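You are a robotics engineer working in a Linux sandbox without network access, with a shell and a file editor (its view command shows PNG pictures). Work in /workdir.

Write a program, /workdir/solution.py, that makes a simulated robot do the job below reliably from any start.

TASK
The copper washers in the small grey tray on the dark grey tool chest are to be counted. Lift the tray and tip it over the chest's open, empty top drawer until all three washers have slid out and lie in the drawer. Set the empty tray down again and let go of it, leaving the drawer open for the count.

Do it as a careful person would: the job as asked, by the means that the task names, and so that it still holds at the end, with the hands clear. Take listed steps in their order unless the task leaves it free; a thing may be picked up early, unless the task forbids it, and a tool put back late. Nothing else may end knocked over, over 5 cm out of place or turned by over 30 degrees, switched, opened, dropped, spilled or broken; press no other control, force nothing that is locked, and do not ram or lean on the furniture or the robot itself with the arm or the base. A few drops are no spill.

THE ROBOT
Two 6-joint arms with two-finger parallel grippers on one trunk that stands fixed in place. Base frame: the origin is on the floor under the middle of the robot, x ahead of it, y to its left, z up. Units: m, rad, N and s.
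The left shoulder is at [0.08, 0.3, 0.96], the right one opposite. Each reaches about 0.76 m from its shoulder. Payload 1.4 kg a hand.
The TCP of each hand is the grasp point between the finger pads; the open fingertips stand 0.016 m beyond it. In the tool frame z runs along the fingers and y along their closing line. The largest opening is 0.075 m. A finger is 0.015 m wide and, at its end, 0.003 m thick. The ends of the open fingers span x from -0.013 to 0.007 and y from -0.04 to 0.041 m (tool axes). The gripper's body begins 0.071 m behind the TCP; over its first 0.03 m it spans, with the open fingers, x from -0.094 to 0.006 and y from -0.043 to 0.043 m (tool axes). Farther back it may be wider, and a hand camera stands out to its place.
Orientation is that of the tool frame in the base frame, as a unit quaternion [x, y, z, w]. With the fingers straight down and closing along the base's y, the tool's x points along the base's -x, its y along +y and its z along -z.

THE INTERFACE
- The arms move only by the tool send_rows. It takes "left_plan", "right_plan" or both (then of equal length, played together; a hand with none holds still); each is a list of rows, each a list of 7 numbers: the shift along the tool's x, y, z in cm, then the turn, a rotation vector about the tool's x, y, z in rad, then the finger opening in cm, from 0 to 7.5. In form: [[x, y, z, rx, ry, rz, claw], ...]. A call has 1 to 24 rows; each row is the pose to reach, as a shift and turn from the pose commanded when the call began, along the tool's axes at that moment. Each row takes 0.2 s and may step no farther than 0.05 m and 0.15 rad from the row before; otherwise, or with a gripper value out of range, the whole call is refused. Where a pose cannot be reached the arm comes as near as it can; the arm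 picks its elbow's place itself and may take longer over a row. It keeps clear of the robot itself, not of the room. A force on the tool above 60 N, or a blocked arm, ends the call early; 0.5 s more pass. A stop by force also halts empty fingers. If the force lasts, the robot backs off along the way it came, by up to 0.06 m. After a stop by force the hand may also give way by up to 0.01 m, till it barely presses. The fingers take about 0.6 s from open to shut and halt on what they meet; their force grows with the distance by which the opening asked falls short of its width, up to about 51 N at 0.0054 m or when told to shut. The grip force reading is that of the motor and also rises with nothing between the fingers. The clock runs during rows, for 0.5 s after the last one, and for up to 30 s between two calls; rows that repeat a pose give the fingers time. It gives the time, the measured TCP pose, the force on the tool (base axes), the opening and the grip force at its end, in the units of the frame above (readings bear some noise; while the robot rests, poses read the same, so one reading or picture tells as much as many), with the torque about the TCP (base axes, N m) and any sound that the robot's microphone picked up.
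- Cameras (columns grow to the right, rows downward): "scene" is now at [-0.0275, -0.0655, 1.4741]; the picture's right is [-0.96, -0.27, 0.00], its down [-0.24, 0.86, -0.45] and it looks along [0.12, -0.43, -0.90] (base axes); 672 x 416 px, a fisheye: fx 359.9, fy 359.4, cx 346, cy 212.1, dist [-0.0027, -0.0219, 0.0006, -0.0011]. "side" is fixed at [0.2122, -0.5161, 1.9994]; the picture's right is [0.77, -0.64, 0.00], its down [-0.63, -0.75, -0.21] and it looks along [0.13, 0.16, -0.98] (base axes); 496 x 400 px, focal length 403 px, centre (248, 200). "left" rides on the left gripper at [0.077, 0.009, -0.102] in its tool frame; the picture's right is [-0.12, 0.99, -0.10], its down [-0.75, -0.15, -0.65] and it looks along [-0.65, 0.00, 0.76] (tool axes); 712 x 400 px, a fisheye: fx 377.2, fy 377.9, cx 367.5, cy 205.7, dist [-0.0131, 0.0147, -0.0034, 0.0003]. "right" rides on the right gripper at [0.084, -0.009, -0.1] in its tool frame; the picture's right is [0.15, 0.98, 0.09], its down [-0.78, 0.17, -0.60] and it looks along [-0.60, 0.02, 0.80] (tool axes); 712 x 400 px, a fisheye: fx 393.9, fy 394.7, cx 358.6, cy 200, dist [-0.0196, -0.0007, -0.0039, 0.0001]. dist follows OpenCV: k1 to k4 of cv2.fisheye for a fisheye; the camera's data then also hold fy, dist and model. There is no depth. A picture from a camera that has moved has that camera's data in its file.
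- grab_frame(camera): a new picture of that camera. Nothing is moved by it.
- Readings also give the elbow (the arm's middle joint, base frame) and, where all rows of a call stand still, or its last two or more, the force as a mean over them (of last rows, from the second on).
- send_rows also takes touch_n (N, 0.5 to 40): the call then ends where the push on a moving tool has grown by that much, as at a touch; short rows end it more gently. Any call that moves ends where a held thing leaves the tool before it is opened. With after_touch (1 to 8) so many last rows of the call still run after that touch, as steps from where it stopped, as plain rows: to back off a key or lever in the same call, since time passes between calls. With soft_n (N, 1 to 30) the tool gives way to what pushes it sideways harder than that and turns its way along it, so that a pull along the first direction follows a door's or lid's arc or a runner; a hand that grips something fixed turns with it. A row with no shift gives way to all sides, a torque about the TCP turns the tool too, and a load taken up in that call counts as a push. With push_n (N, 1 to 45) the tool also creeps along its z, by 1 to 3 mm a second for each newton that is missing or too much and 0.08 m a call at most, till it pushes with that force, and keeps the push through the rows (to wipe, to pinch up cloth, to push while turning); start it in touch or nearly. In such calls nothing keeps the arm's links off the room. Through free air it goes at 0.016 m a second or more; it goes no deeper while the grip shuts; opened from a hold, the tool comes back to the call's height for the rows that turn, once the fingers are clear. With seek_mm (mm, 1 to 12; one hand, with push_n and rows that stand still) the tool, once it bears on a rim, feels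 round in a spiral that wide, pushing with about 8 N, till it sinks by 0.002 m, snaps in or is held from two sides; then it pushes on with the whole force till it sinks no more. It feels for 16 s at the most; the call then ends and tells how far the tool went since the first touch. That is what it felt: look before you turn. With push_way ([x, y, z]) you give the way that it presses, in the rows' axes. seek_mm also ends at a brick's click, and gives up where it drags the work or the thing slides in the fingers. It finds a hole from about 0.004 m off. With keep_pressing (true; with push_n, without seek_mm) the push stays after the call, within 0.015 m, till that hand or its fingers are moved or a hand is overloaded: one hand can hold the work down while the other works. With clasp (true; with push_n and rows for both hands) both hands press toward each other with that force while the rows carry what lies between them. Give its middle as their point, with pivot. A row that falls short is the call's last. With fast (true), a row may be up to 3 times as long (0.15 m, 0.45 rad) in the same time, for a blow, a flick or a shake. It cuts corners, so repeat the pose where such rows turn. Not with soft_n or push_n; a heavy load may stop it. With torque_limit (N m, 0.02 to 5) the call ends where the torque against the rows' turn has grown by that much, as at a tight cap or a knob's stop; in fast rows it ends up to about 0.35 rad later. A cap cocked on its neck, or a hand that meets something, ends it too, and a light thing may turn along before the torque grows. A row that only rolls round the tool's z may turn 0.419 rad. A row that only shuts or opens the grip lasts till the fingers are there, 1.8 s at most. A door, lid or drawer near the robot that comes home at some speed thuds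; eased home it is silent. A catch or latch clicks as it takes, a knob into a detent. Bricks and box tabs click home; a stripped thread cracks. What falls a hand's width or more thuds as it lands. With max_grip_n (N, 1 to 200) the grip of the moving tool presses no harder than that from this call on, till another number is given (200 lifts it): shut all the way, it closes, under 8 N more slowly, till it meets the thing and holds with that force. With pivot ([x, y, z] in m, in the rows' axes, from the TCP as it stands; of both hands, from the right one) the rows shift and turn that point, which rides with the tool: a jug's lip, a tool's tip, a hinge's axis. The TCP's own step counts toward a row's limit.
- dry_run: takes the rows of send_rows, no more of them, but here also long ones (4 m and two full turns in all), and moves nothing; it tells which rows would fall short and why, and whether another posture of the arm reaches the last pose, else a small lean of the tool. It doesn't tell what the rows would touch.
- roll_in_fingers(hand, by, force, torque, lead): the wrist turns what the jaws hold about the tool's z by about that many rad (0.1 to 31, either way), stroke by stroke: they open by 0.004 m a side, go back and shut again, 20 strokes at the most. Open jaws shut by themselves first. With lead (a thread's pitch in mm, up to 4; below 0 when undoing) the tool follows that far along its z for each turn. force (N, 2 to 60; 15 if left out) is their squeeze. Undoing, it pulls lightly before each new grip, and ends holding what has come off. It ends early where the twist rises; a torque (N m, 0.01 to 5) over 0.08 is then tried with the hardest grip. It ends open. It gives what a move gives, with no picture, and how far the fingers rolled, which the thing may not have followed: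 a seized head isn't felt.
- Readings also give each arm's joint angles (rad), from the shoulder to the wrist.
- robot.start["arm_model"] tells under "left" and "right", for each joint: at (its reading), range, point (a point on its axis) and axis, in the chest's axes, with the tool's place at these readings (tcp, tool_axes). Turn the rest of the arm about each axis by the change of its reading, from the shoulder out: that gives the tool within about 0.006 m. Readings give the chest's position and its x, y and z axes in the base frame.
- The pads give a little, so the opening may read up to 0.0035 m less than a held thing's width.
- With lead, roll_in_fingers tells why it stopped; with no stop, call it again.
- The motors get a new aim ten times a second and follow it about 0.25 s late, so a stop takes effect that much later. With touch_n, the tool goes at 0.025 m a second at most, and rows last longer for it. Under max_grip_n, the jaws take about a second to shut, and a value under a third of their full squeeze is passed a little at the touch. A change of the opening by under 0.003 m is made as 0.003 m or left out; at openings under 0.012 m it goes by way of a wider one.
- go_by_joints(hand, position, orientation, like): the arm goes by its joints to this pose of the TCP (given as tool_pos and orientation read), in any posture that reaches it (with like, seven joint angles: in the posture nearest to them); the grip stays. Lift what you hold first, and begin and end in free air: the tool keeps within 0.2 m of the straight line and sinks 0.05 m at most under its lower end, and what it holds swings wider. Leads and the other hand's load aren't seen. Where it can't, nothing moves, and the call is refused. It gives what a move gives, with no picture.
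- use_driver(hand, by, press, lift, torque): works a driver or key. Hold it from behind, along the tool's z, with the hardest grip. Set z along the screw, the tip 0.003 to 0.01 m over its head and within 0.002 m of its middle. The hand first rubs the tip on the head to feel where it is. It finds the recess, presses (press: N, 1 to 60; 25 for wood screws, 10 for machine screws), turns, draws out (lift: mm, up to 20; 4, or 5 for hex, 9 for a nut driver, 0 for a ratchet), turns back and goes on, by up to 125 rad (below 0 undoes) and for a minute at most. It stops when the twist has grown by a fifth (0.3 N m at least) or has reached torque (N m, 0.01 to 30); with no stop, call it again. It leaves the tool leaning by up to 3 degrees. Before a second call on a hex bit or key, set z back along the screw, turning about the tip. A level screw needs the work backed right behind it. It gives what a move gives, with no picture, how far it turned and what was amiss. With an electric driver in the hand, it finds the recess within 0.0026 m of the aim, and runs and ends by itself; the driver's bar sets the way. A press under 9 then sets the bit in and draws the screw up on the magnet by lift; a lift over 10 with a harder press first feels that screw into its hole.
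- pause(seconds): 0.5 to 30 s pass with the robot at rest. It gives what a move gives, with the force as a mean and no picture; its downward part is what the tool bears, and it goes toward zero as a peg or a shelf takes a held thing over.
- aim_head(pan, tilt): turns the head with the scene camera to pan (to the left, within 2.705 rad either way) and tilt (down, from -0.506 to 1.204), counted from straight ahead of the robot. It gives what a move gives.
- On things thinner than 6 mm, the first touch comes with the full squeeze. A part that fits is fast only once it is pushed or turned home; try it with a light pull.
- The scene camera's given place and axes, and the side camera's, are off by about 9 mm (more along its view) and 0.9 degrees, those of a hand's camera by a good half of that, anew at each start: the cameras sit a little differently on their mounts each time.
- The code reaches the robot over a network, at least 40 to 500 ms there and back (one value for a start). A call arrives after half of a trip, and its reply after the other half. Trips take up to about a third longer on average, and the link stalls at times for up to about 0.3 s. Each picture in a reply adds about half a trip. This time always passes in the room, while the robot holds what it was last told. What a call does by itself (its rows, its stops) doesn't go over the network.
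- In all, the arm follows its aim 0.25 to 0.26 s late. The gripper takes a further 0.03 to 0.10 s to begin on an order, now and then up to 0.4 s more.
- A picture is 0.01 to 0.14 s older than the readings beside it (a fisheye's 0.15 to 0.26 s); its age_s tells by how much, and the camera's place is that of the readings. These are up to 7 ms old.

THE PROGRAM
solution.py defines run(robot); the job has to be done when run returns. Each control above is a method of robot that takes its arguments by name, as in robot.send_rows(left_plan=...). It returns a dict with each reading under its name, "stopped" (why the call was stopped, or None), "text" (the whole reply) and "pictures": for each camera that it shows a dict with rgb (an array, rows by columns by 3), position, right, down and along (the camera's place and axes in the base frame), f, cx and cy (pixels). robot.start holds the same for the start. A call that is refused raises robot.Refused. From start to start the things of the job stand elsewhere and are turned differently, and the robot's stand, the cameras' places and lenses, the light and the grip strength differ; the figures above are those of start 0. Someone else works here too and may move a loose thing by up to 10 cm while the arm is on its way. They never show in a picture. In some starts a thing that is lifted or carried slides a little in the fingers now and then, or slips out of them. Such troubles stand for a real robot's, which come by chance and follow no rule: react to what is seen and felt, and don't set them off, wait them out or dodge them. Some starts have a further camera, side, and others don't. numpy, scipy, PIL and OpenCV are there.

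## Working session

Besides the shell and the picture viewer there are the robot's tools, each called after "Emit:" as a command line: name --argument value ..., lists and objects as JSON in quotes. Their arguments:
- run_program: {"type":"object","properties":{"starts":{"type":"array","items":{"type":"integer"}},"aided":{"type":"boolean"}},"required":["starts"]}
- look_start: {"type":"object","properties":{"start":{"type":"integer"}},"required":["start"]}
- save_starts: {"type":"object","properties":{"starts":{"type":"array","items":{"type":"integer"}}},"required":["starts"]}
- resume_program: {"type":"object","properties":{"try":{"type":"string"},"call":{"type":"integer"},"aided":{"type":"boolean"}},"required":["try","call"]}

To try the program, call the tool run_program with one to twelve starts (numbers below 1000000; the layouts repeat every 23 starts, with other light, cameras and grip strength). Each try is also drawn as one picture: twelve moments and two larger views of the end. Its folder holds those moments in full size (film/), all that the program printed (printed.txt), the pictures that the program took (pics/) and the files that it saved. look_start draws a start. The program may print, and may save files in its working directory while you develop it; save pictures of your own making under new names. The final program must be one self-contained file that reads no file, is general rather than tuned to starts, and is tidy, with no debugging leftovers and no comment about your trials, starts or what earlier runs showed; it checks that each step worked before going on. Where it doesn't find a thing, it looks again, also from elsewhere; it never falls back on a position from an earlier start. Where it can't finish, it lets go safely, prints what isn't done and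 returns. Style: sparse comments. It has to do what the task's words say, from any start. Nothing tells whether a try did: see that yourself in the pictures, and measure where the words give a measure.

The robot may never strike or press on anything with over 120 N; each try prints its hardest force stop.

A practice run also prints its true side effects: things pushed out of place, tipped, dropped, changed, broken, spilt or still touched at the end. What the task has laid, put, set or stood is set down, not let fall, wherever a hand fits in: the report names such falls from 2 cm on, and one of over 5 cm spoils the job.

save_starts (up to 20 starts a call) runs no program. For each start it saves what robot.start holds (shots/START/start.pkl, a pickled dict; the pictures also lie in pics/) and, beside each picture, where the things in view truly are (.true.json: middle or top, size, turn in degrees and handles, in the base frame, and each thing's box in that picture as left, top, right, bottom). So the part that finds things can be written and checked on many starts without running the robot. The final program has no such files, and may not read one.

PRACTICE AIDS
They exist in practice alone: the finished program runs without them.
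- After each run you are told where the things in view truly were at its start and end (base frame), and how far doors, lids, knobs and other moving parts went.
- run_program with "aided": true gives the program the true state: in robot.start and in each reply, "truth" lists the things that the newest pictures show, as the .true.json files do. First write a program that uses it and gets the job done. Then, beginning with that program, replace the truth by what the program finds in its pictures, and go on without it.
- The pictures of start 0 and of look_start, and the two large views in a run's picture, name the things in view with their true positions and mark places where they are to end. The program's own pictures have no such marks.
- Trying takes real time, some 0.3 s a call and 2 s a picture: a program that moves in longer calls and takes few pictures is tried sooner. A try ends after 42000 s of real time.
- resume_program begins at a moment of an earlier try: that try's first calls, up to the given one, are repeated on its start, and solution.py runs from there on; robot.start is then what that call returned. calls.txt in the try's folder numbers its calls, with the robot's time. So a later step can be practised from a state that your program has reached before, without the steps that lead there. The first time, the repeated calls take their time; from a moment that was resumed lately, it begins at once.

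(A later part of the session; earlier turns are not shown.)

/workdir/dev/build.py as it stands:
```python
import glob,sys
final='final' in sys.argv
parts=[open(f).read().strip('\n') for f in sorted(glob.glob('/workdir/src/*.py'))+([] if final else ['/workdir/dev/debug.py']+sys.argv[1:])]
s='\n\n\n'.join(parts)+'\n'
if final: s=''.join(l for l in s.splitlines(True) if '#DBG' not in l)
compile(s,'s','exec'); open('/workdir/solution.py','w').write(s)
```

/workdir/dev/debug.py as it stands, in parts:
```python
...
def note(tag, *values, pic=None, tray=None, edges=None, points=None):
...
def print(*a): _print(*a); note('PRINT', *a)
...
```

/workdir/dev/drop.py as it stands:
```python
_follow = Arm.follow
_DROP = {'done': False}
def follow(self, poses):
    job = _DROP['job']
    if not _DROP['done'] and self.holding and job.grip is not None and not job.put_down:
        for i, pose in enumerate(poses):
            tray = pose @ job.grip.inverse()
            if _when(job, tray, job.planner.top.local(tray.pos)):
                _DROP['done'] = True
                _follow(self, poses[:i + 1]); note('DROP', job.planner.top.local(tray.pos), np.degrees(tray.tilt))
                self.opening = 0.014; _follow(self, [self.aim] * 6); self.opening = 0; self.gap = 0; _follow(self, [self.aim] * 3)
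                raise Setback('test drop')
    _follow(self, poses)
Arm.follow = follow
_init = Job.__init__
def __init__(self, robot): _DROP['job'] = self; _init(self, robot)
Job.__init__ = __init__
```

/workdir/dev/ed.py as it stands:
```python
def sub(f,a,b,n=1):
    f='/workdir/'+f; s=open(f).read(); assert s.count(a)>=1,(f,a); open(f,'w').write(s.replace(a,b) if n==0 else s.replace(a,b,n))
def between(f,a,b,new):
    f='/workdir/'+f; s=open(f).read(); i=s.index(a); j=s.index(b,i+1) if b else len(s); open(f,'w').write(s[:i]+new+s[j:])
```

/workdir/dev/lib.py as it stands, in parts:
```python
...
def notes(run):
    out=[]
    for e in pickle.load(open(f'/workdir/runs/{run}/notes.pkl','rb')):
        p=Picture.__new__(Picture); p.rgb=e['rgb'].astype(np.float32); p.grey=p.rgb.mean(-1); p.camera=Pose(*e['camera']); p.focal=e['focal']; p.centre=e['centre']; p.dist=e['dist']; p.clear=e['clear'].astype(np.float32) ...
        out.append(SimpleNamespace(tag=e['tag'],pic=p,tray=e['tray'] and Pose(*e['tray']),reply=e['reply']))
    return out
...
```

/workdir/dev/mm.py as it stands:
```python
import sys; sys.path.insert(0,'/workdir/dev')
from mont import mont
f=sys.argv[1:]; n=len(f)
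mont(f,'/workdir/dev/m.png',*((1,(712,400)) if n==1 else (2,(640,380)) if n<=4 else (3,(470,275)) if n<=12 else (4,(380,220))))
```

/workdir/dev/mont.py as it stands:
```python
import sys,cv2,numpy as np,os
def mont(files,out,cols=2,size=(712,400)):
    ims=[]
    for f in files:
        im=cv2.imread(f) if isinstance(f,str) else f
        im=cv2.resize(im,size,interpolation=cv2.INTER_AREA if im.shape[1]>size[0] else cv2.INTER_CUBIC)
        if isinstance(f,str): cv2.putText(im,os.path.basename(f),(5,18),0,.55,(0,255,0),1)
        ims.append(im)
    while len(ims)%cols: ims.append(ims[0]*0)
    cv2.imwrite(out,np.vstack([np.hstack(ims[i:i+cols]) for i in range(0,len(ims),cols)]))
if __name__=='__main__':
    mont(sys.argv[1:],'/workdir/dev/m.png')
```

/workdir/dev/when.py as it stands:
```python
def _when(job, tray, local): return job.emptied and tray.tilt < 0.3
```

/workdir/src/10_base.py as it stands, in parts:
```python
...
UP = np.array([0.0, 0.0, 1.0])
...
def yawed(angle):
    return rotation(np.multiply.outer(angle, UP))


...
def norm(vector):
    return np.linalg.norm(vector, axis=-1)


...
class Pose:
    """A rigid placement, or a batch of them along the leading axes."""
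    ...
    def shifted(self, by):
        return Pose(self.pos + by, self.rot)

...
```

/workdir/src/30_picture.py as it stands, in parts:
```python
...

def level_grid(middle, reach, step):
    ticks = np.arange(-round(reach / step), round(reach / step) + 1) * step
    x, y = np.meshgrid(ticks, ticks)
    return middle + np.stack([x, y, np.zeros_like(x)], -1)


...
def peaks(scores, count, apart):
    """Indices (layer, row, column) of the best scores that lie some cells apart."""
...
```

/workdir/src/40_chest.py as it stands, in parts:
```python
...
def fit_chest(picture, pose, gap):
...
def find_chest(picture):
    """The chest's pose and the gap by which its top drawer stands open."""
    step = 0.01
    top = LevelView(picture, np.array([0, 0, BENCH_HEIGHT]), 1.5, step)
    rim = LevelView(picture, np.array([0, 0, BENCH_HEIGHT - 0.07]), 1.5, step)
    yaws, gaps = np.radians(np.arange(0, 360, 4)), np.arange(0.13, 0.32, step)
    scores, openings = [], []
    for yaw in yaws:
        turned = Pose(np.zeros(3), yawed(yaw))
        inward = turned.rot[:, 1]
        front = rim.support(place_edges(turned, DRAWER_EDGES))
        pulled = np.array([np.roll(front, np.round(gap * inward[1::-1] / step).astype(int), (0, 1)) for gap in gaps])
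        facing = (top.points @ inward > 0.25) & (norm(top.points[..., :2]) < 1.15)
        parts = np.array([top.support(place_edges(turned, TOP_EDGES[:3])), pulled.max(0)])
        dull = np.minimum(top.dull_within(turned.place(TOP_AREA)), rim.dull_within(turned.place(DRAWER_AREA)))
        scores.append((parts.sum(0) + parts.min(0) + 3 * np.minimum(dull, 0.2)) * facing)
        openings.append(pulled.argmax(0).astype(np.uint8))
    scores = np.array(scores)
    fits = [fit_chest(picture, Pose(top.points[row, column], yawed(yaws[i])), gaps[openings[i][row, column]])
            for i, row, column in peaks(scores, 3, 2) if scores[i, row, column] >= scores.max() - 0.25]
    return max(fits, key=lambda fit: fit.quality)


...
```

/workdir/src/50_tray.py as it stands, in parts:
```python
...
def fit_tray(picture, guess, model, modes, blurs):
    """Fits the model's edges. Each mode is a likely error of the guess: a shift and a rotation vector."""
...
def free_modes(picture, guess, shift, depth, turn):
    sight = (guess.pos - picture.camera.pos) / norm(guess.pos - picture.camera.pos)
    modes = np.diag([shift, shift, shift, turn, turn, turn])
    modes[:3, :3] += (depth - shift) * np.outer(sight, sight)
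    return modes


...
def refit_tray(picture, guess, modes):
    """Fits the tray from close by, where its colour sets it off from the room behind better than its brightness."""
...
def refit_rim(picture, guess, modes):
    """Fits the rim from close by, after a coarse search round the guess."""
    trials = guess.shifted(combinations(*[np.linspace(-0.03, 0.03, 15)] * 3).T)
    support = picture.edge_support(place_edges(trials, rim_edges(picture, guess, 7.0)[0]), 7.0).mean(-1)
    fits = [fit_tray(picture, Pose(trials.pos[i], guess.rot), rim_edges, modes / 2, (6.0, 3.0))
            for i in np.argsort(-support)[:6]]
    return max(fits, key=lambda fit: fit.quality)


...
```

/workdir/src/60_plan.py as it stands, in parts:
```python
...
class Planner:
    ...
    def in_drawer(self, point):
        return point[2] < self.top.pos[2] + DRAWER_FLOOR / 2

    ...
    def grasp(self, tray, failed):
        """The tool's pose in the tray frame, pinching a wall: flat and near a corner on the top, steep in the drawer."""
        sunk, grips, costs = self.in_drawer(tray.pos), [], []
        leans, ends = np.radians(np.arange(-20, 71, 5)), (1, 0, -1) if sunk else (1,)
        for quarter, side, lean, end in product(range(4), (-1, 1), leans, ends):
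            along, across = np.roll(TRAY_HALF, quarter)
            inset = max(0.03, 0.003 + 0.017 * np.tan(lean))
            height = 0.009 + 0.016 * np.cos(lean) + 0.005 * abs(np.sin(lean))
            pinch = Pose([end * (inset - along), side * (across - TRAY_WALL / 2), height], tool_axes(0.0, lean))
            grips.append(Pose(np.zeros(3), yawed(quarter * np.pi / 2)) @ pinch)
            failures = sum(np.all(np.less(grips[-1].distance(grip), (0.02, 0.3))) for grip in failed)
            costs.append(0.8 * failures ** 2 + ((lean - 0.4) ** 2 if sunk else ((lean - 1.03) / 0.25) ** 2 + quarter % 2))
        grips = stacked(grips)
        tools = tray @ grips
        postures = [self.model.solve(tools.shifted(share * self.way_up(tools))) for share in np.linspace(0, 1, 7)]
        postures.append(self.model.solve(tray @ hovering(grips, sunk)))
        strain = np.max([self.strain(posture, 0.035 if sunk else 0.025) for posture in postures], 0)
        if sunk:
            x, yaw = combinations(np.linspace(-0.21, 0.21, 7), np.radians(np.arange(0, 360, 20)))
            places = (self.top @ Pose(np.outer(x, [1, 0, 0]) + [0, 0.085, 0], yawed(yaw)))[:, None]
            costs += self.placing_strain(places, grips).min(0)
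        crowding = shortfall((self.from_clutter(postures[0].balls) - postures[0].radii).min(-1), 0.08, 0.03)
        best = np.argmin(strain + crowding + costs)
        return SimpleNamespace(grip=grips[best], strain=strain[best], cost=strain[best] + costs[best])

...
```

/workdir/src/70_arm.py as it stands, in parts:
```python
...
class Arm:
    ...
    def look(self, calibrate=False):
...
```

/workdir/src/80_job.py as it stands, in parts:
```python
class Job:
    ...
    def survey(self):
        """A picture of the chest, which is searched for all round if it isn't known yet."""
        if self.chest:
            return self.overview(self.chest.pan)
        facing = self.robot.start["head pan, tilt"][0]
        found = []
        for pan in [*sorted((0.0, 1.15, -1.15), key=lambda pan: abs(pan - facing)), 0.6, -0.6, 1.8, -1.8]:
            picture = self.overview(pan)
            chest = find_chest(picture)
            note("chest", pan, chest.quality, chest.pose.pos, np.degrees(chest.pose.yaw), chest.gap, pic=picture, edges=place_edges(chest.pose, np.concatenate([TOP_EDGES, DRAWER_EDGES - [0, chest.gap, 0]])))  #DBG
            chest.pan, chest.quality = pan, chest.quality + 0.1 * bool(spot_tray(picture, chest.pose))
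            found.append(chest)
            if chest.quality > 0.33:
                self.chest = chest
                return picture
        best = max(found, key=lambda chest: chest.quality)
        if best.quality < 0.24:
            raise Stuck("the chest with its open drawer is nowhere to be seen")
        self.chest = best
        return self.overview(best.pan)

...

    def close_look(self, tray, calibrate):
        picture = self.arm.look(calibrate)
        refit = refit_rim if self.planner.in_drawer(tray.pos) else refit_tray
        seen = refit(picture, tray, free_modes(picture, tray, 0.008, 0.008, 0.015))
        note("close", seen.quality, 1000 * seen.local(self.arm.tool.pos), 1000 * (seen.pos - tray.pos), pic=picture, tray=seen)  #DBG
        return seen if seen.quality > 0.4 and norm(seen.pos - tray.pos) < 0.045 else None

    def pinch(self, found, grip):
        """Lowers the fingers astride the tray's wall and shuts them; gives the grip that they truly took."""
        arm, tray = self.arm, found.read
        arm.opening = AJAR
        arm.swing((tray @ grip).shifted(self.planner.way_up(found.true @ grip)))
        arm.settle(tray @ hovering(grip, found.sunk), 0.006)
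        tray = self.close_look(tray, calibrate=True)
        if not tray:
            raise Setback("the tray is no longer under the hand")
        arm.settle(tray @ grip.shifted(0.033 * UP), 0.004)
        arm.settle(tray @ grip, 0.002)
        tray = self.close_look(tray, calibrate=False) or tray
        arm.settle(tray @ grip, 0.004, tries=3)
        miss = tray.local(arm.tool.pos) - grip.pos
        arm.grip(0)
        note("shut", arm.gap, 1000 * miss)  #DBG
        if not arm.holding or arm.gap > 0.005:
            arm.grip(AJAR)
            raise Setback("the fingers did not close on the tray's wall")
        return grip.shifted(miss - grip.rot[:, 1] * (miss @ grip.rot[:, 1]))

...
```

View /workdir/dev/m.png

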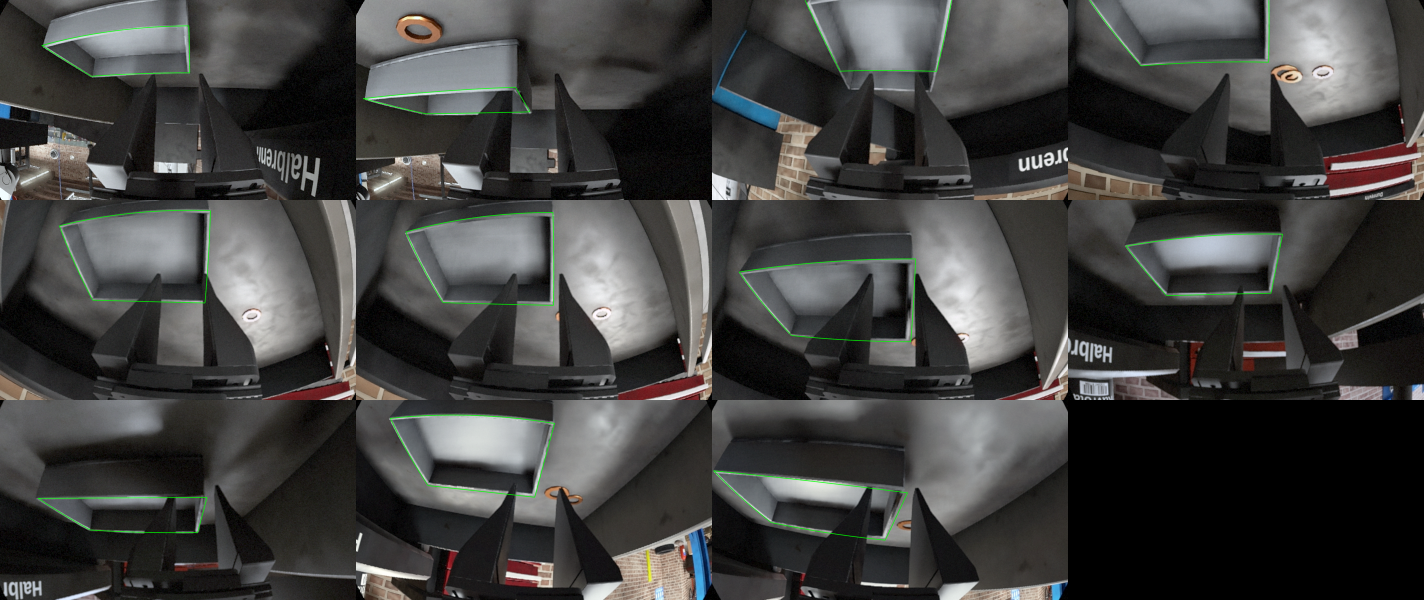

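```bash
cd /workdir/dev && python - <<'EOF'
from ed import *
sub('src/60_plan.py',"costs.append(0.8 * failures ** 2 + ((lean - 0.4) ** 2 if sunk else ((lean - 1.03) / 0.25) ** 2 + quarter % 2))",
"awkwardness = (lean - 0.4) ** 2 if sunk else ((lean - 1.03) / 0.25) ** 2 + quarter % 2\n            costs.append(awkwardness + 0.4 * (1 - end) + 0.8 * failures ** 2)")
sub('src/80_job.py',"seen.quality > 0.4 and","seen.quality > 0.38 and")
EOF
cd .. && python dev/build.py dev/drop.py dev/when.py
```

```text
(no output)
```

Emit:
run_program --starts '[13,14,20,5,8]' --aided true

```text
start 13: the program ran to its end; ended at 150 s after 95 calls; force stops 0; side effects: none; picture: runs/015_start13/film.png
truly, at the start (base frame, m): bolt tray middle [0.676, -0.043, 0.854], turned 0.0 degrees; grey chest first drawer inside top [0.506, 0.008, 0.688], turned -68.0 degrees; sealing washer middle [0.656, -0.043, 0.844], turned 0.0 degrees; sealing washer middle [0.696, -0.025, 0.844], turned 0.0 degrees; sealing washer middle [0.696, -0.063, 0.844], turned 0.0 degrees; paste tin middle [0.607, 0.138, 0.899], turned -16.0 degrees; grey chest first drawer middle [0.468, -0.007, 0.713], slid to 0.2382 (shut 0.0, open 0.312); wax tub middle [0.783, 0.277, 0.884], turned -64.0 degrees
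truly, at the end (base frame, m): 
truly, parts that move: grey chest first drawer slides from 0 (shut) to 312 (open) mm: 238.2 at the start, 238.2 to 238.2 on the way, 238.2 at the end; grey chest second drawer slides from 0 (shut) to 312 (open) mm: 0 at the start, 0 to 0 on the way, 0 at the end; grey chest third drawer slides from 0 (shut) to 312 (open) mm: 41.6 at the start, 41.6 to 41.6 on the way, 41.6 at the end
Trying again: test drop.
The tray stands empty on the chest; 3 of 3 washers are in sight in the drawer.

start 14: the program ran to its end; ended at 206 s after 128 calls; force stops 0; side effects: none; picture: runs/015_start14/film.png
truly, at the start (base frame, m): bolt tray middle [0.348, 0.798, 0.861], turned 42.0 degrees; grey chest first drawer inside top [0.263, 0.6, 0.695], turned -26.0 degrees; sealing washer middle [0.333, 0.784, 0.852], turned 42.0 degrees; sealing washer middle [0.351, 0.824, 0.852], turned 42.0 degrees; sealing washer middle [0.376, 0.796, 0.852], turned 42.0 degrees; balance weight middle [0.61, -0.268, 0.792], turned -36.0 degrees; balancer main switch middle [0.555, -0.343, 0.646], turned to 0.0 degrees (shut 0.0, open 90.0); balance weight middle [0.707, -0.339, 0.792], turned -36.0 degrees; grey chest first drawer middle [0.245, 0.563, 0.721], slid to 0.2972 (shut 0.0, open 0.312); pliers middle [0.772, -0.213, 0.791], turned 34.0 degrees; balance weight middle [0.804, -0.409, 0.792], turned -36.0 degrees
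truly, at the end (base frame, m): bolt tray middle [0.347, 0.767, 0.861], turned -108.0 degrees; grey chest first drawer inside top [0.263, 0.6, 0.695], turned -26.0 degrees; sealing washer middle [0.212, 0.578, 0.697], turned -112.0 degrees; sealing washer middle [0.222, 0.568, 0.699], turned 107.0 degrees; sealing washer middle [0.252, 0.589, 0.697], turned 49.0 degrees; grey chest first drawer middle [0.245, 0.563, 0.721], slid to 0.2971 (shut 0.0, open 0.312)
truly, parts that move: balancer main switch turns from 0 (shut) to 90 (open) degrees: 0 at the start, 0 to 0 on the way, 0 at the end; grey chest first drawer slides from 0 (shut) to 312 (open) mm: 297.2 at the start, 297.1 to 297.2 on the way, 297.1 at the end; grey chest second drawer slides from 0 (shut) to 312 (open) mm: 0 at the start, 0 to 0 on the way, 0 at the end; grey chest third drawer slides from 0 (shut) to 312 (open) mm: 0 at the start, 0 to 0 on the way, 0 at the end; grey chest fourth drawer slides from 0 (shut) to 312 (open) mm: 57.4 at the start, 57.4 to 57.4 on the way, 57.4 at the end
Trying again: the tray is no longer under the hand.
Trying again: test drop.
The tray stands empty on the chest; 3 of 3 washers are in sight in the drawer.

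start 20: the program ran to its end; ended at 480 s after 319 calls; force stops 0; side effects: bolt tray tipped; picture: runs/015_start20/film.png
truly, at the start (base frame, m): bolt tray middle [0.373, 0.72, 0.864], turned 44.0 degrees; grey chest first drawer inside top [0.269, 0.608, 0.698], turned -24.0 degrees; sealing washer middle [0.359, 0.706, 0.854], turned 44.0 degrees; sealing washer middle [0.375, 0.746, 0.854], turned 44.0 degrees; sealing washer middle [0.402, 0.719, 0.854], turned 44.0 degrees; grey chest first drawer middle [0.252, 0.57, 0.723], slid to 0.22 (shut 0.0, open 0.312); paste tin middle [0.221, 0.832, 0.897], turned -45.0 degrees; balance weight middle [0.625, -0.314, 0.795], turned -34.0 degrees; grey chest second drawer middle [0.34, 0.772, 0.623], slid to 0.0 (shut 0.0, open 0.312); balance weight middle [0.725, -0.38, 0.795], turned -34.0 degrees; pliers middle [0.784, -0.252, 0.794], turned 36.0 degrees; grey chest third drawer middle [0.34, 0.772, 0.523], slid to 0.0 (shut 0.0, open 0.312); wax tub middle [0.246, 1.028, 0.894], turned -17.0 degrees
truly, at the end (base frame, m): bolt tray middle [0.397, 0.531, 0.713], turned -165.0 degrees; grey chest first drawer inside top [0.269, 0.607, 0.698], turned -24.0 degrees; sealing washer middle [0.195, 0.526, 0.699], turned -3.0 degrees; sealing washer middle [0.22, 0.511, 0.699], turned 159.0 degrees; sealing washer middle [0.197, 0.554, 0.701], turned 149.0 degrees; grey chest first drawer middle [0.252, 0.57, 0.723], slid to 0.2204 (shut 0.0, open 0.312)
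truly, parts that move: grey chest first drawer slides from 0 (shut) to 312 (open) mm: 220 at the start, 220 to 220.4 on the way, 220.4 at the end; grey chest second drawer slides from 0 (shut) to 312 (open) mm: 0 at the start, 0 to 0 on the way, 0 at the end; grey chest third drawer slides from 0 (shut) to 312 (open) mm: 0 at the start, 0 to 0 on the way, 0 at the end
Trying again: the tray slipped out of the fingers.
Trying again: test drop.
Trying again: the tray is not to be seen standing on the chest or in the drawer.
Trying again: the tray is not to be seen standing on the chest or in the drawer.
Trying again: the tray is not to be seen standing on the chest or in the drawer.
Trying again: the tray is not to be seen standing on the chest or in the drawer.
Trying again: the tray is not to be seen standing on the chest or in the drawer.
Trying again: the tray is not to be seen standing on the chest or in the drawer.
Stopped because too many attempts failed. Not done: setting the tray down.

start 5: the program ran to its end; ended at 181 s after 118 calls; force stops 0; side effects: none; picture: runs/015_start5/film.png
truly, at the start (base frame, m): bolt tray middle [0.705, -0.095, 0.846], turned 6.0 degrees; grey chest first drawer inside top [0.547, -0.051, 0.68], turned -62.0 degrees; sealing washer middle [0.686, -0.097, 0.837], turned 6.0 degrees; sealing washer middle [0.723, -0.075, 0.837], turned 6.0 degrees; sealing washer middle [0.727, -0.112, 0.837], turned 6.0 degrees; paste tin middle [0.624, 0.118, 0.891], turned -82.0 degrees; grey chest first drawer middle [0.511, -0.07, 0.706], slid to 0.22 (shut 0.0, open 0.312)
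truly, at the end (base frame, m): 
truly, parts that move: grey chest first drawer slides from 0 (shut) to 312 (open) mm: 220 at the start, 220 to 220 on the way, 220 at the end; red chest first drawer slides from 0 (shut) to 328 (open) mm: 0 at the start, 0 to 0 on the way, 0 at the end; grey chest second drawer slides from 0 (shut) to 312 (open) mm: 0 at the start, 0 to 0 on the way, 0 at the end; grey chest third drawer slides from 0 (shut) to 312 (open) mm: 0 at the start, 0 to 0 on the way, 0 at the end
Trying again: test drop.
Trying again: the tray is out of reach.
Trying again: the tray is out of reach.
Trying again: the tray is out of reach.
Trying again: the tray is out of reach.
Trying again: the tray is out of reach.
Trying again: the tray is out of reach.
Trying again: the tray is out of reach.
Stopped because too many attempts failed. Not done: tipping the washers out, setting the tray down.

start 8: the program ran to its end; ended at 165 s after 106 calls; force stops 0; side effects: none; picture: runs/015_start8/film.png
truly, at the start (base frame, m): bolt tray middle [0.346, 0.708, 0.859], turned 89.0 degrees; grey chest first drawer inside top [0.355, 0.493, 0.693], turned 21.0 degrees; sealing washer middle [0.345, 0.688, 0.849], turned 89.0 degrees; sealing washer middle [0.328, 0.728, 0.849], turned 89.0 degrees; sealing washer middle [0.366, 0.728, 0.849], turned 89.0 degrees; paste tin middle [0.092, 0.602, 0.904], turned 9.0 degrees; wax tub middle [0.068, 0.855, 0.889], turned 44.0 degrees; grey chest first drawer middle [0.37, 0.455, 0.718], slid to 0.2863 (shut 0.0, open 0.312)
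truly, at the end (base frame, m): bolt tray middle [0.346, 0.698, 0.859], turned 89.0 degrees; grey chest first drawer inside top [0.355, 0.493, 0.693], turned 21.0 degrees; sealing washer middle [0.301, 0.382, 0.694], turned -98.0 degrees; sealing washer middle [0.322, 0.403, 0.694], turned -95.0 degrees; sealing washer middle [0.267, 0.375, 0.694], turned -82.0 degrees; paste tin middle [0.092, 0.602, 0.904], turned 9.0 degrees; grey chest first drawer middle [0.37, 0.455, 0.718], slid to 0.2863 (shut 0.0, open 0.312)
truly, parts that move: grey chest first drawer slides from 0 (shut) to 312 (open) mm: 286.3 at the start, 286.3 to 286.3 on the way, 286.3 at the end; grey chest third drawer slides from 0 (shut) to 312 (open) mm: 0 at the start, 0 to 0 on the way, 0 at the end; grey chest fourth drawer slides from 0 (shut) to 312 (open) mm: 0 at the start, 0 to 0 on the way, 0 at the end
Trying again: test drop.
The tray stands empty on the chest; 3 of 3 washers are in sight in the drawer.
```

```bash
cd /workdir && for s in 13 14 8; do echo == $s; grep -E "truth|true|close|grasp|DROP|down|held|!|sight" runs/015_start$s/notes.txt | cut -c1-130; done; echo; grep -A8 DROP runs/015_start5/notes.txt;  grep -E "DROP|truth|!" runs/015_start20/notes.txt | head
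```

```text
== 13
1 t0 truth t tray [[0.676 -0.043 0.854] 0.000]
1 t0 truth drawer 0.238
14 t26 sight 0.917 [0.67 -0.049 0.816] [-0.898 3.87] 3
14 t26 true [0.692 -0.049 0.828]
14 t26 grasp right 0.000 [-32.6 -48.5 21.3] 60
19 t34 close 0.806 [-101 -50.4 72] [12.3 1.79 0.376]
28 t44 close 0.694 [-36.6 -47.1 19.8] [4.98 0.325 3.77]
34 t50 truth t tray [[0.674 -0.040 0.891] 0.000]
34 t50 held [0.673 0.673] [-36.4 -50.4 18.8] 59.3
37 t54 truth t tray [[0.54 -0.097 0.916] 0.000]
37 t54 held [0.682 0.682] [-37.1 -51.1 18.9] 59.1
45 t68 truth t tray [[0.447 -0.009 0.804] -5]
46 t74 DROP [-0.006 -0.118 0.027] 16.1
58 t92 sight 0.849 [0.452 -0.007 0.698] [12.7 2.48] 0
58 t92 true [0.438 -0.020 0.698]
58 t92 grasp left 1.04 [63.5 -20 23.8] 45
62 t103 close 0.536 [60.4 1.27 94.3] [10.8 -19.8 -13.6]
66 t108 close 0.347 [66.4 -19.2 24.6] [-3.92 -3.11 0.029]
72 t118 held [0.407 0.205] [70.9 -20.3 28.4] 34.3
74 t122 ! send_rows None ["left hand out of reach, approached as far as the arm can: row 8 (row 8: the arm can't take that pose fr
76 t123 held [0.252 0.265] [63.6 -11.9 26.5] 43.6
77 t125 ! send_rows None ["left hand out of reach, approached as far as the arm can: row 1 (row 1: the arm can't take that pose fr
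78 t126 ! send_rows None ["left hand out of reach, approached as far as the arm can: row 1 (row 1: the arm can't take that pose fr
82 t131 down [3.87 -7.06 -1.8] -38.4
83 t133 down [3.37 -7.66 -4.6] -47.6
87 t139 ! send_rows None ["left hand out of reach, approached as far as the arm can: row 4 (row 4: the arm can't take that pose fr
90 t142 sight 0.904 [0.592 0.259 0.839] [28.9 3.29] 0
90 t142 true [0.581 0.245 0.835]
95 t150 PRINT The tray stands empty on the chest; 3 of 3 washers are in sight in the drawer.
== 14
1 t0 truth t tray [[0.348 0.798 0.861] 42]
1 t0 truth drawer 0.297
19 t32 sight 0.893 [0.348 0.832 0.862] [40 7.58] 3
19 t32 true [0.327 0.797 0.839]
19 t32 grasp left 0.000 [-32.6 -48.5 21.3] 60
23 t38 close 0.156 [-94.8 -51.1 78.6] [7.5 2.97 -0.521]
36 t60 sight 0.931 [0.351 0.84 0.873] [40.1 7.65] 3
36 t60 true [0.328 0.805 0.85]
36 t60 grasp left 0.000 [-32.6 -48.5 21.3] 60
40 t66 close 0.788 [-71.8 -49 56.4] [-12.7 -13.9 18.2]
46 t72 close 0.747 [-32.1 -46.1 25.3] [1.16 -1.84 -5.77]
53 t80 truth t tray [[0.345 0.798 0.896] 43]
53 t80 held [0.827 0.828] [-30 -48.5 20.6] 57.6
56 t83 truth t tray [[0.27 0.653 0.93] 42]
56 t83 held [0.81 0.81] [-30 -48.6 21.8] 59.6
64 t96 truth t tray [[0.224 0.558 0.811] 22]
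65 t101 DROP [-0.107 -0.12 0.000] 12
73 t112 truth t tray [[0.158 0.597 0.712] 49]
73 t112 truth drawer 0.297
81 t127 sight 0.243 [0.293 0.446 0.782] [152 3.2] 0
84 t134 sight 0.574 [0.171 0.642 0.702] [48.7 5.57] 0
87 t137 sight 0.68 [0.174 0.642 0.701] [48.2 6.19] 0
87 t137 true [0.128 0.621 0.704]
87 t137 grasp left 0.666 [63.5 -20 25.4] 30
91 t148 close 0.749 [96.2 -32 84.2] [-28.2 -9.46 -5.02]
95 t152 close 0.625 [67.2 -18.5 23.7] [-2.83 -5.28 2.9]
101 t162 truth t tray [[0.155 0.59 0.929] 50]
101 t162 held [0.699 0.698] [63.9 -18.1 23.5] 29.2
105 t171 truth t tray [[0.337 0.766 0.903] -108]
105 t171 held [0.748 0.747] [62.9 -19.6 29.4] 35.3
111 t178 down [1.08 4.46 4.54] -7.68
112 t179 down [1.38 4.06 3.94] -19.1
118 t187 truth t tray [[0.347 0.767 0.861] -108]
118 t187 sight 0.869 [0.349 0.805 0.873] [70.5 7.24] 0
118 t187 true [0.326 0.772 0.854]
128 t206 PRINT The tray stands empty on the chest; 3 of 3 washers are in sight in the drawer.
== 8
1 t0 truth t tray [[0.346 0.708 0.859] 89]
1 t0 truth drawer 0.286
19 t31 sight 0.868 [0.343 0.719 0.882] [88.4 4.77] 3
19 t31 true [0.331 0.696 0.872]
19 t31 grasp left 0.000 [-32.6 -48.5 21.3] 60
24 t39 close 0.571 [-91.1 -46.4 90.1] [0.641 -0.718 -20.7]
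30 t45 close 0.74 [-37.2 -53.1 26.6] [-4.89 5.83 -3.71]
37 t51 truth t tray [[0.344 0.708 0.9] 90]
37 t51 held [0.811 0.81] [-30.5 -49 20] 59.6
40 t55 truth t tray [[0.401 0.549 0.928] 90]
40 t55 held [0.836 0.837] [-30.7 -48.9 20.3] 59.8
49 t71 truth t tray [[0.352 0.457 0.837] 103]
51 t79 DROP [0.118 -0.14 0.044] 15.6
52 t81 ! send_rows None ['heard: thud']
60 t91 truth t tray [[0.442 0.469 0.708] 60]
68 t105 sight 0.737 [0.458 0.491 0.698] [58.9 3.86] 0
68 t105 true [0.438 0.464 0.69]
68 t105 grasp left 0.000 [-35 48.5 25.6] 25
72 t116 close 0.726 [-19.6 40.3 80.9] [-12.2 -9.3 -0.445]
76 t120 truth t tray [[0.443 0.469 0.708] 60]
76 t120 close 0.55 [-32.2 45.6 23.8] [-5.41 -2.92 1.37]
82 t129 truth t tray [[0.429 0.462 0.955] 59]
82 t129 held [0.507 0.4] [-34.9 48.9 26.9] 24.2
87 t136 truth t tray [[0.337 0.687 0.905] 90]
87 t136 held [0.576 0.576] [-33.8 48 23.9] 25.9
90 t140 down [2.45 7.08 2.41] -13.4
96 t147 truth t tray [[0.346 0.698 0.859] 89]
96 t147 sight 0.933 [0.347 0.726 0.856] [88.4 4.75] 0
96 t147 true [0.338 0.699 0.843]
106 t165 PRINT The tray stands empty on the chest; 3 of 3 washers are in sight in the drawer.

44 t60 DROP [0.056 -0.123 0.050] 16
45 t61 ! send_rows None ["right hand out of reach, approached as far as the arm can: row 1 (row 1: the arm can't take that pose from this posture; short by 0.0 m and 0.07 rad)"]
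46 t62 PRINT Trying again: test drop.
52 t69 spotted None
55 t73 sight 0.628 [0.482 -0.137 0.678] [32.8 0.144] 3
55 t73 true [0.481 -0.137 0.678]
55 t73 grasp right 28.6 [0.000 48.5 23.1] 50
55 t73 PRINT Trying again: the tray is out of reach.
60 t83 spotted None
1 t0 truth t tray [[0.373 0.72 0.864] 44]
1 t0 truth drawer 0.22
31 t46 ! send_rows stopped in row 4 (left hand): the held thing left the tool; the commanded pose is now the measured one []
37 t54 truth t tray [[0.365 0.711 0.864] 43]
60 t86 truth t tray [[0.362 0.71 0.893] 43]
63 t89 truth t tray [[0.332 0.561 0.921] 42]
71 t103 truth t tray [[0.245 0.537 0.802] 8]
73 t110 DROP [0.143 -0.136 0.011] 16.1
81 t120 truth t tray [[0.397 0.531 0.713] -165]
81 t120 truth drawer 0.22
```

```bash
cd /workdir && python dev/mm.py $(ls runs/015_start14/n*_close.jpg | head -2) $(ls runs/015_start8/n*_close.jpg | head -1) $(ls runs/015_start5/n*_sight.jpg | sed -n 2p) $(ls runs/015_start20/n*_sight.jpg | sed -n 3p) $(ls runs/015_start13/n*_close.jpg | sed -n 3p) $(ls runs/015_start13/n*_held.jpg | sed -n 3,4p) $(ls runs/015_start13/n*_count.jpg | head -1)
```

```text
(no output)
```

View /workdir/dev/m.png

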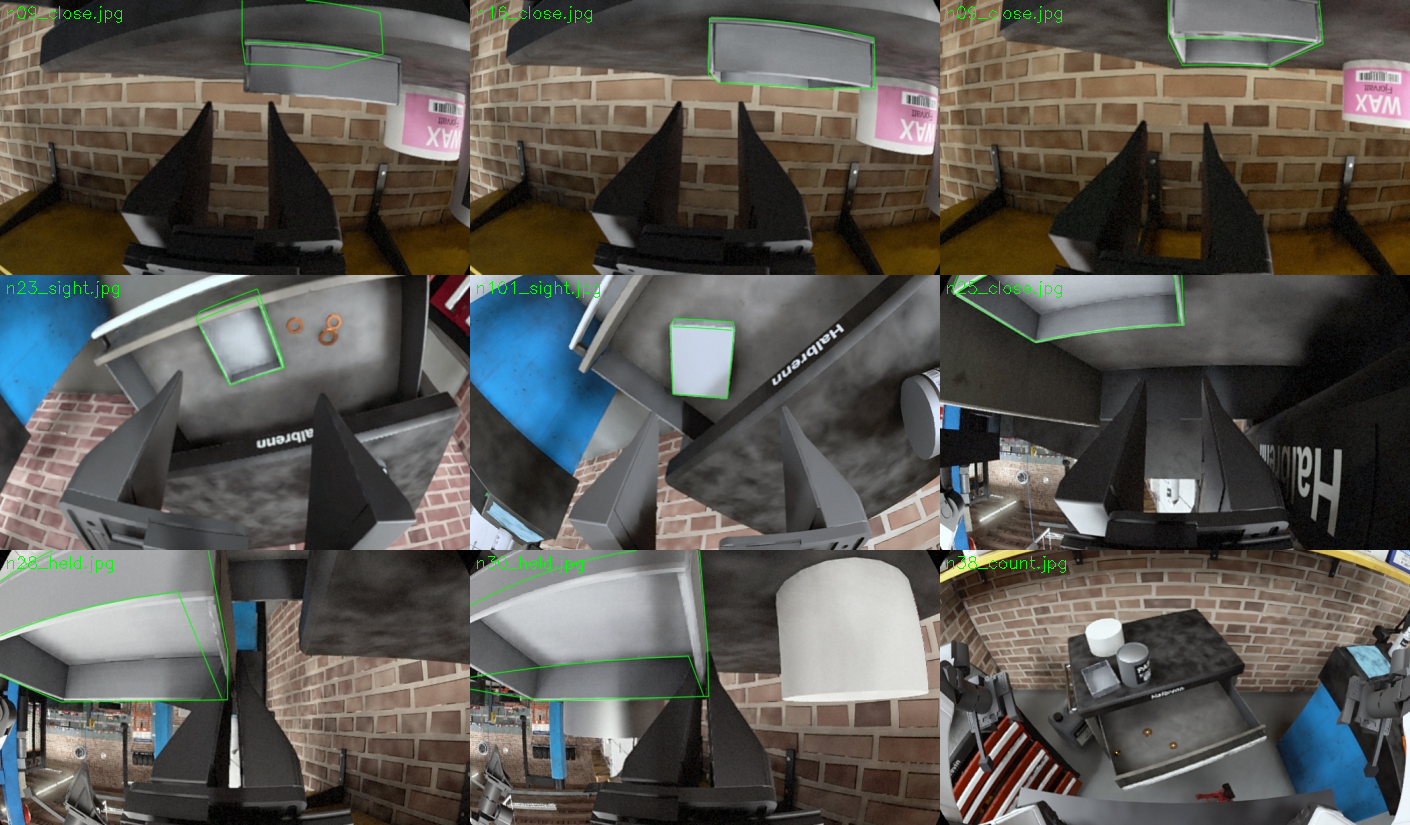

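```bash
cd /workdir/dev && nproc && cat > t_close.py <<'EOF'
from lib import *
from multiprocessing import Pool
cv2.setNumThreads(1)
items=[]
for run in sorted(os.listdir('/workdir/runs')):
    if not os.path.exists(f'/workdir/runs/{run}/notes.pkl') or run<'011': continue
    N=notes(run); Q=[float(l.split()[3]) for l in open(f'/workdir/runs/{run}/notes.txt') if ' close ' in l and 'PRINT' not in l]; k=-1
    for a,b in zip(N,N[1:]):
        k+=b.tag=='close'
        if a.tag=='sight' and b.tag=='close' and Q[k]>.5 and b.tray.pos[2]>.77: items.append((run,b)); break
def job(i):
    run,n=items[i]; rnd=np.random.default_rng(i); out=[]
    for k in range(6):
        g=n.tray.shifted(rnd.uniform(-1,1,3)*[.018,.018,.032]); m=free_modes(n.pic,g,.008,.008,.015)
        F=[refit_tray(n.pic,g.shifted(dz*UP),m) for dz in (0,-.022,.022)]; f=max(F,key=lambda f:f.quality)
        out.append('%3.0f/%2.0f(%.2f)'%(1000*norm(F[0].pos-n.tray.pos),1000*norm(f.pos-n.tray.pos),f.quality))
    return run+' '+' '.join(out)
if __name__=='__main__': print('\n'.join(Pool(4).map(job,range(len(items)))))
EOF
time OMP_NUM_THREADS=1 python t_close.py
```

```text
2
011_start0   0/ 0(0.77)  46/ 0(0.76)   0/ 0(0.77)   6/ 0(0.77)  65/ 1(0.77)   0/ 0(0.77)
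011_start20   1/ 1(0.83)   0/ 0(0.83)   0/ 0(0.83)   0/ 0(0.83)   1/ 1(0.83)   0/ 0(0.83)
011_start46  33/ 1(0.79)   0/ 0(0.79)   1/ 1(0.80)   0/ 0(0.80)   0/ 0(0.80)   0/ 0(0.79)
011_start53  35/ 0(0.80)   0/ 0(0.82)   2/ 0(0.80)   0/ 0(0.81)   2/ 0(0.80)   0/ 0(0.80)
011_start57  56/ 0(0.83)   1/ 1(0.83)  48/ 0(0.83)   0/ 0(0.83)  35/ 1(0.82)  35/ 0(0.83)
011_start62   1/ 1(0.78)   1/ 1(0.77)   0/ 1(0.77)   1/ 1(0.77)  35/ 1(0.77)   1/ 1(0.77)
014_start13   0/ 0(0.77)   0/ 0(0.77)   1/ 0(0.76)  36/ 0(0.76)  39/ 0(0.77)   0/ 1(0.77)
014_start14  22/ 1(0.77)  35/ 1(0.76)  62/ 1(0.77)   1/ 1(0.78)   1/ 1(0.78)  41/ 1(0.77)
014_start3   0/ 0(0.81)   0/ 1(0.82)   1/ 1(0.81)   1/ 1(0.81)  39/ 1(0.79)   0/ 1(0.81)
014_start6   0/ 0(0.75)  38/ 1(0.75)  10/ 1(0.75)   1/ 0(0.75)  39/ 0(0.74)   1/ 0(0.75)
015_start13   3/ 0(0.80)   0/ 0(0.81)   0/ 0(0.81)   1/ 0(0.81)  10/ 0(0.80)   1/ 0(0.80)
015_start14   0/ 0(0.79)  35/ 0(0.78)  35/ 0(0.78)   0/ 0(0.79)   0/ 0(0.79)   0/ 0(0.79)
015_start20   1/ 1(0.84)   0/ 1(0.83)  37/ 1(0.83)   1/ 1(0.83)   0/ 0(0.83)  41/ 1(0.83)
015_start5   1/ 1(0.78)  40/ 0(0.78)  51/ 1(0.78)  41/ 1(0.78)   0/ 0(0.78)   1/ 0(0.78)
015_start8   1/ 1(0.61)   1/ 1(0.61)   1/ 1(0.61)   2/ 1(0.61)   1/ 1(0.61)   1/ 1(0.61)
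real	0m29.717s
user	0m52.615s
sys	0m1.362s
```

```bash
cd /workdir/dev && python - <<'EOF'
from ed import *
f='src/80_job.py'
between(f,'    def close_look','        note("close"','''    def close_look(self, tray, first):
        picture = self.arm.look(calibrate=first)
        refit = refit_rim if self.planner.in_drawer(tray.pos) else refit_tray
        modes = free_modes(picture, tray, 0.008, 0.008, 0.015)
        seen = best_of(refit(picture, tray.shifted(rise * UP), modes) for rise in ((0, -0.022, 0.022) if first else (0,)))
''')
sub(f,"close_look(tray, calibrate=True)","close_look(tray, first=True)")
sub(f,"close_look(tray, calibrate=False)","close_look(tray, first=False)")
sub(f,"norm(seen.pos - tray.pos) < 0.045","norm(seen.pos - tray.pos) < (0.05 if first else 0.02)")
sub(f,"max(found, key=lambda chest: chest.quality)","best_of(found)")
sub('src/50_tray.py','''    fits = [fit_tray(picture, Pose(trials.pos[i], guess.rot), rim_edges, modes / 2, (6.0, 3.0))
            for i in np.argsort(-support)[:6]]
    return max(fits, key=lambda fit: fit.quality)
''','''    return best_of(fit_tray(picture, Pose(trials.pos[i], guess.rot), rim_edges, modes / 2, (6.0, 3.0))
                   for i in np.argsort(-support)[:4])
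''')
sub('src/40_chest.py','''    fits = [fit_chest(picture, Pose(top.points[row, column], yawed(yaws[i])), gaps[openings[i][row, column]])
            for i, row, column in peaks(scores, 3, 2) if scores[i, row, column] >= scores.max() - 0.25]
    return max(fits, key=lambda fit: fit.quality)
''','''    return best_of(fit_chest(picture, Pose(top.points[row, column], yawed(yaws[i])), gaps[openings[i][row, column]])
                   for i, row, column in peaks(scores, 3, 2) if scores[i, row, column] >= scores.max() - 0.25)
''')
sub('src/30_picture.py','''def level_grid''','''def best_of(fits):
    return max(fits, key=lambda fit: fit.quality)


def level_grid''')
EOF
cd .. && python dev/build.py
```

```text
(no output)
```

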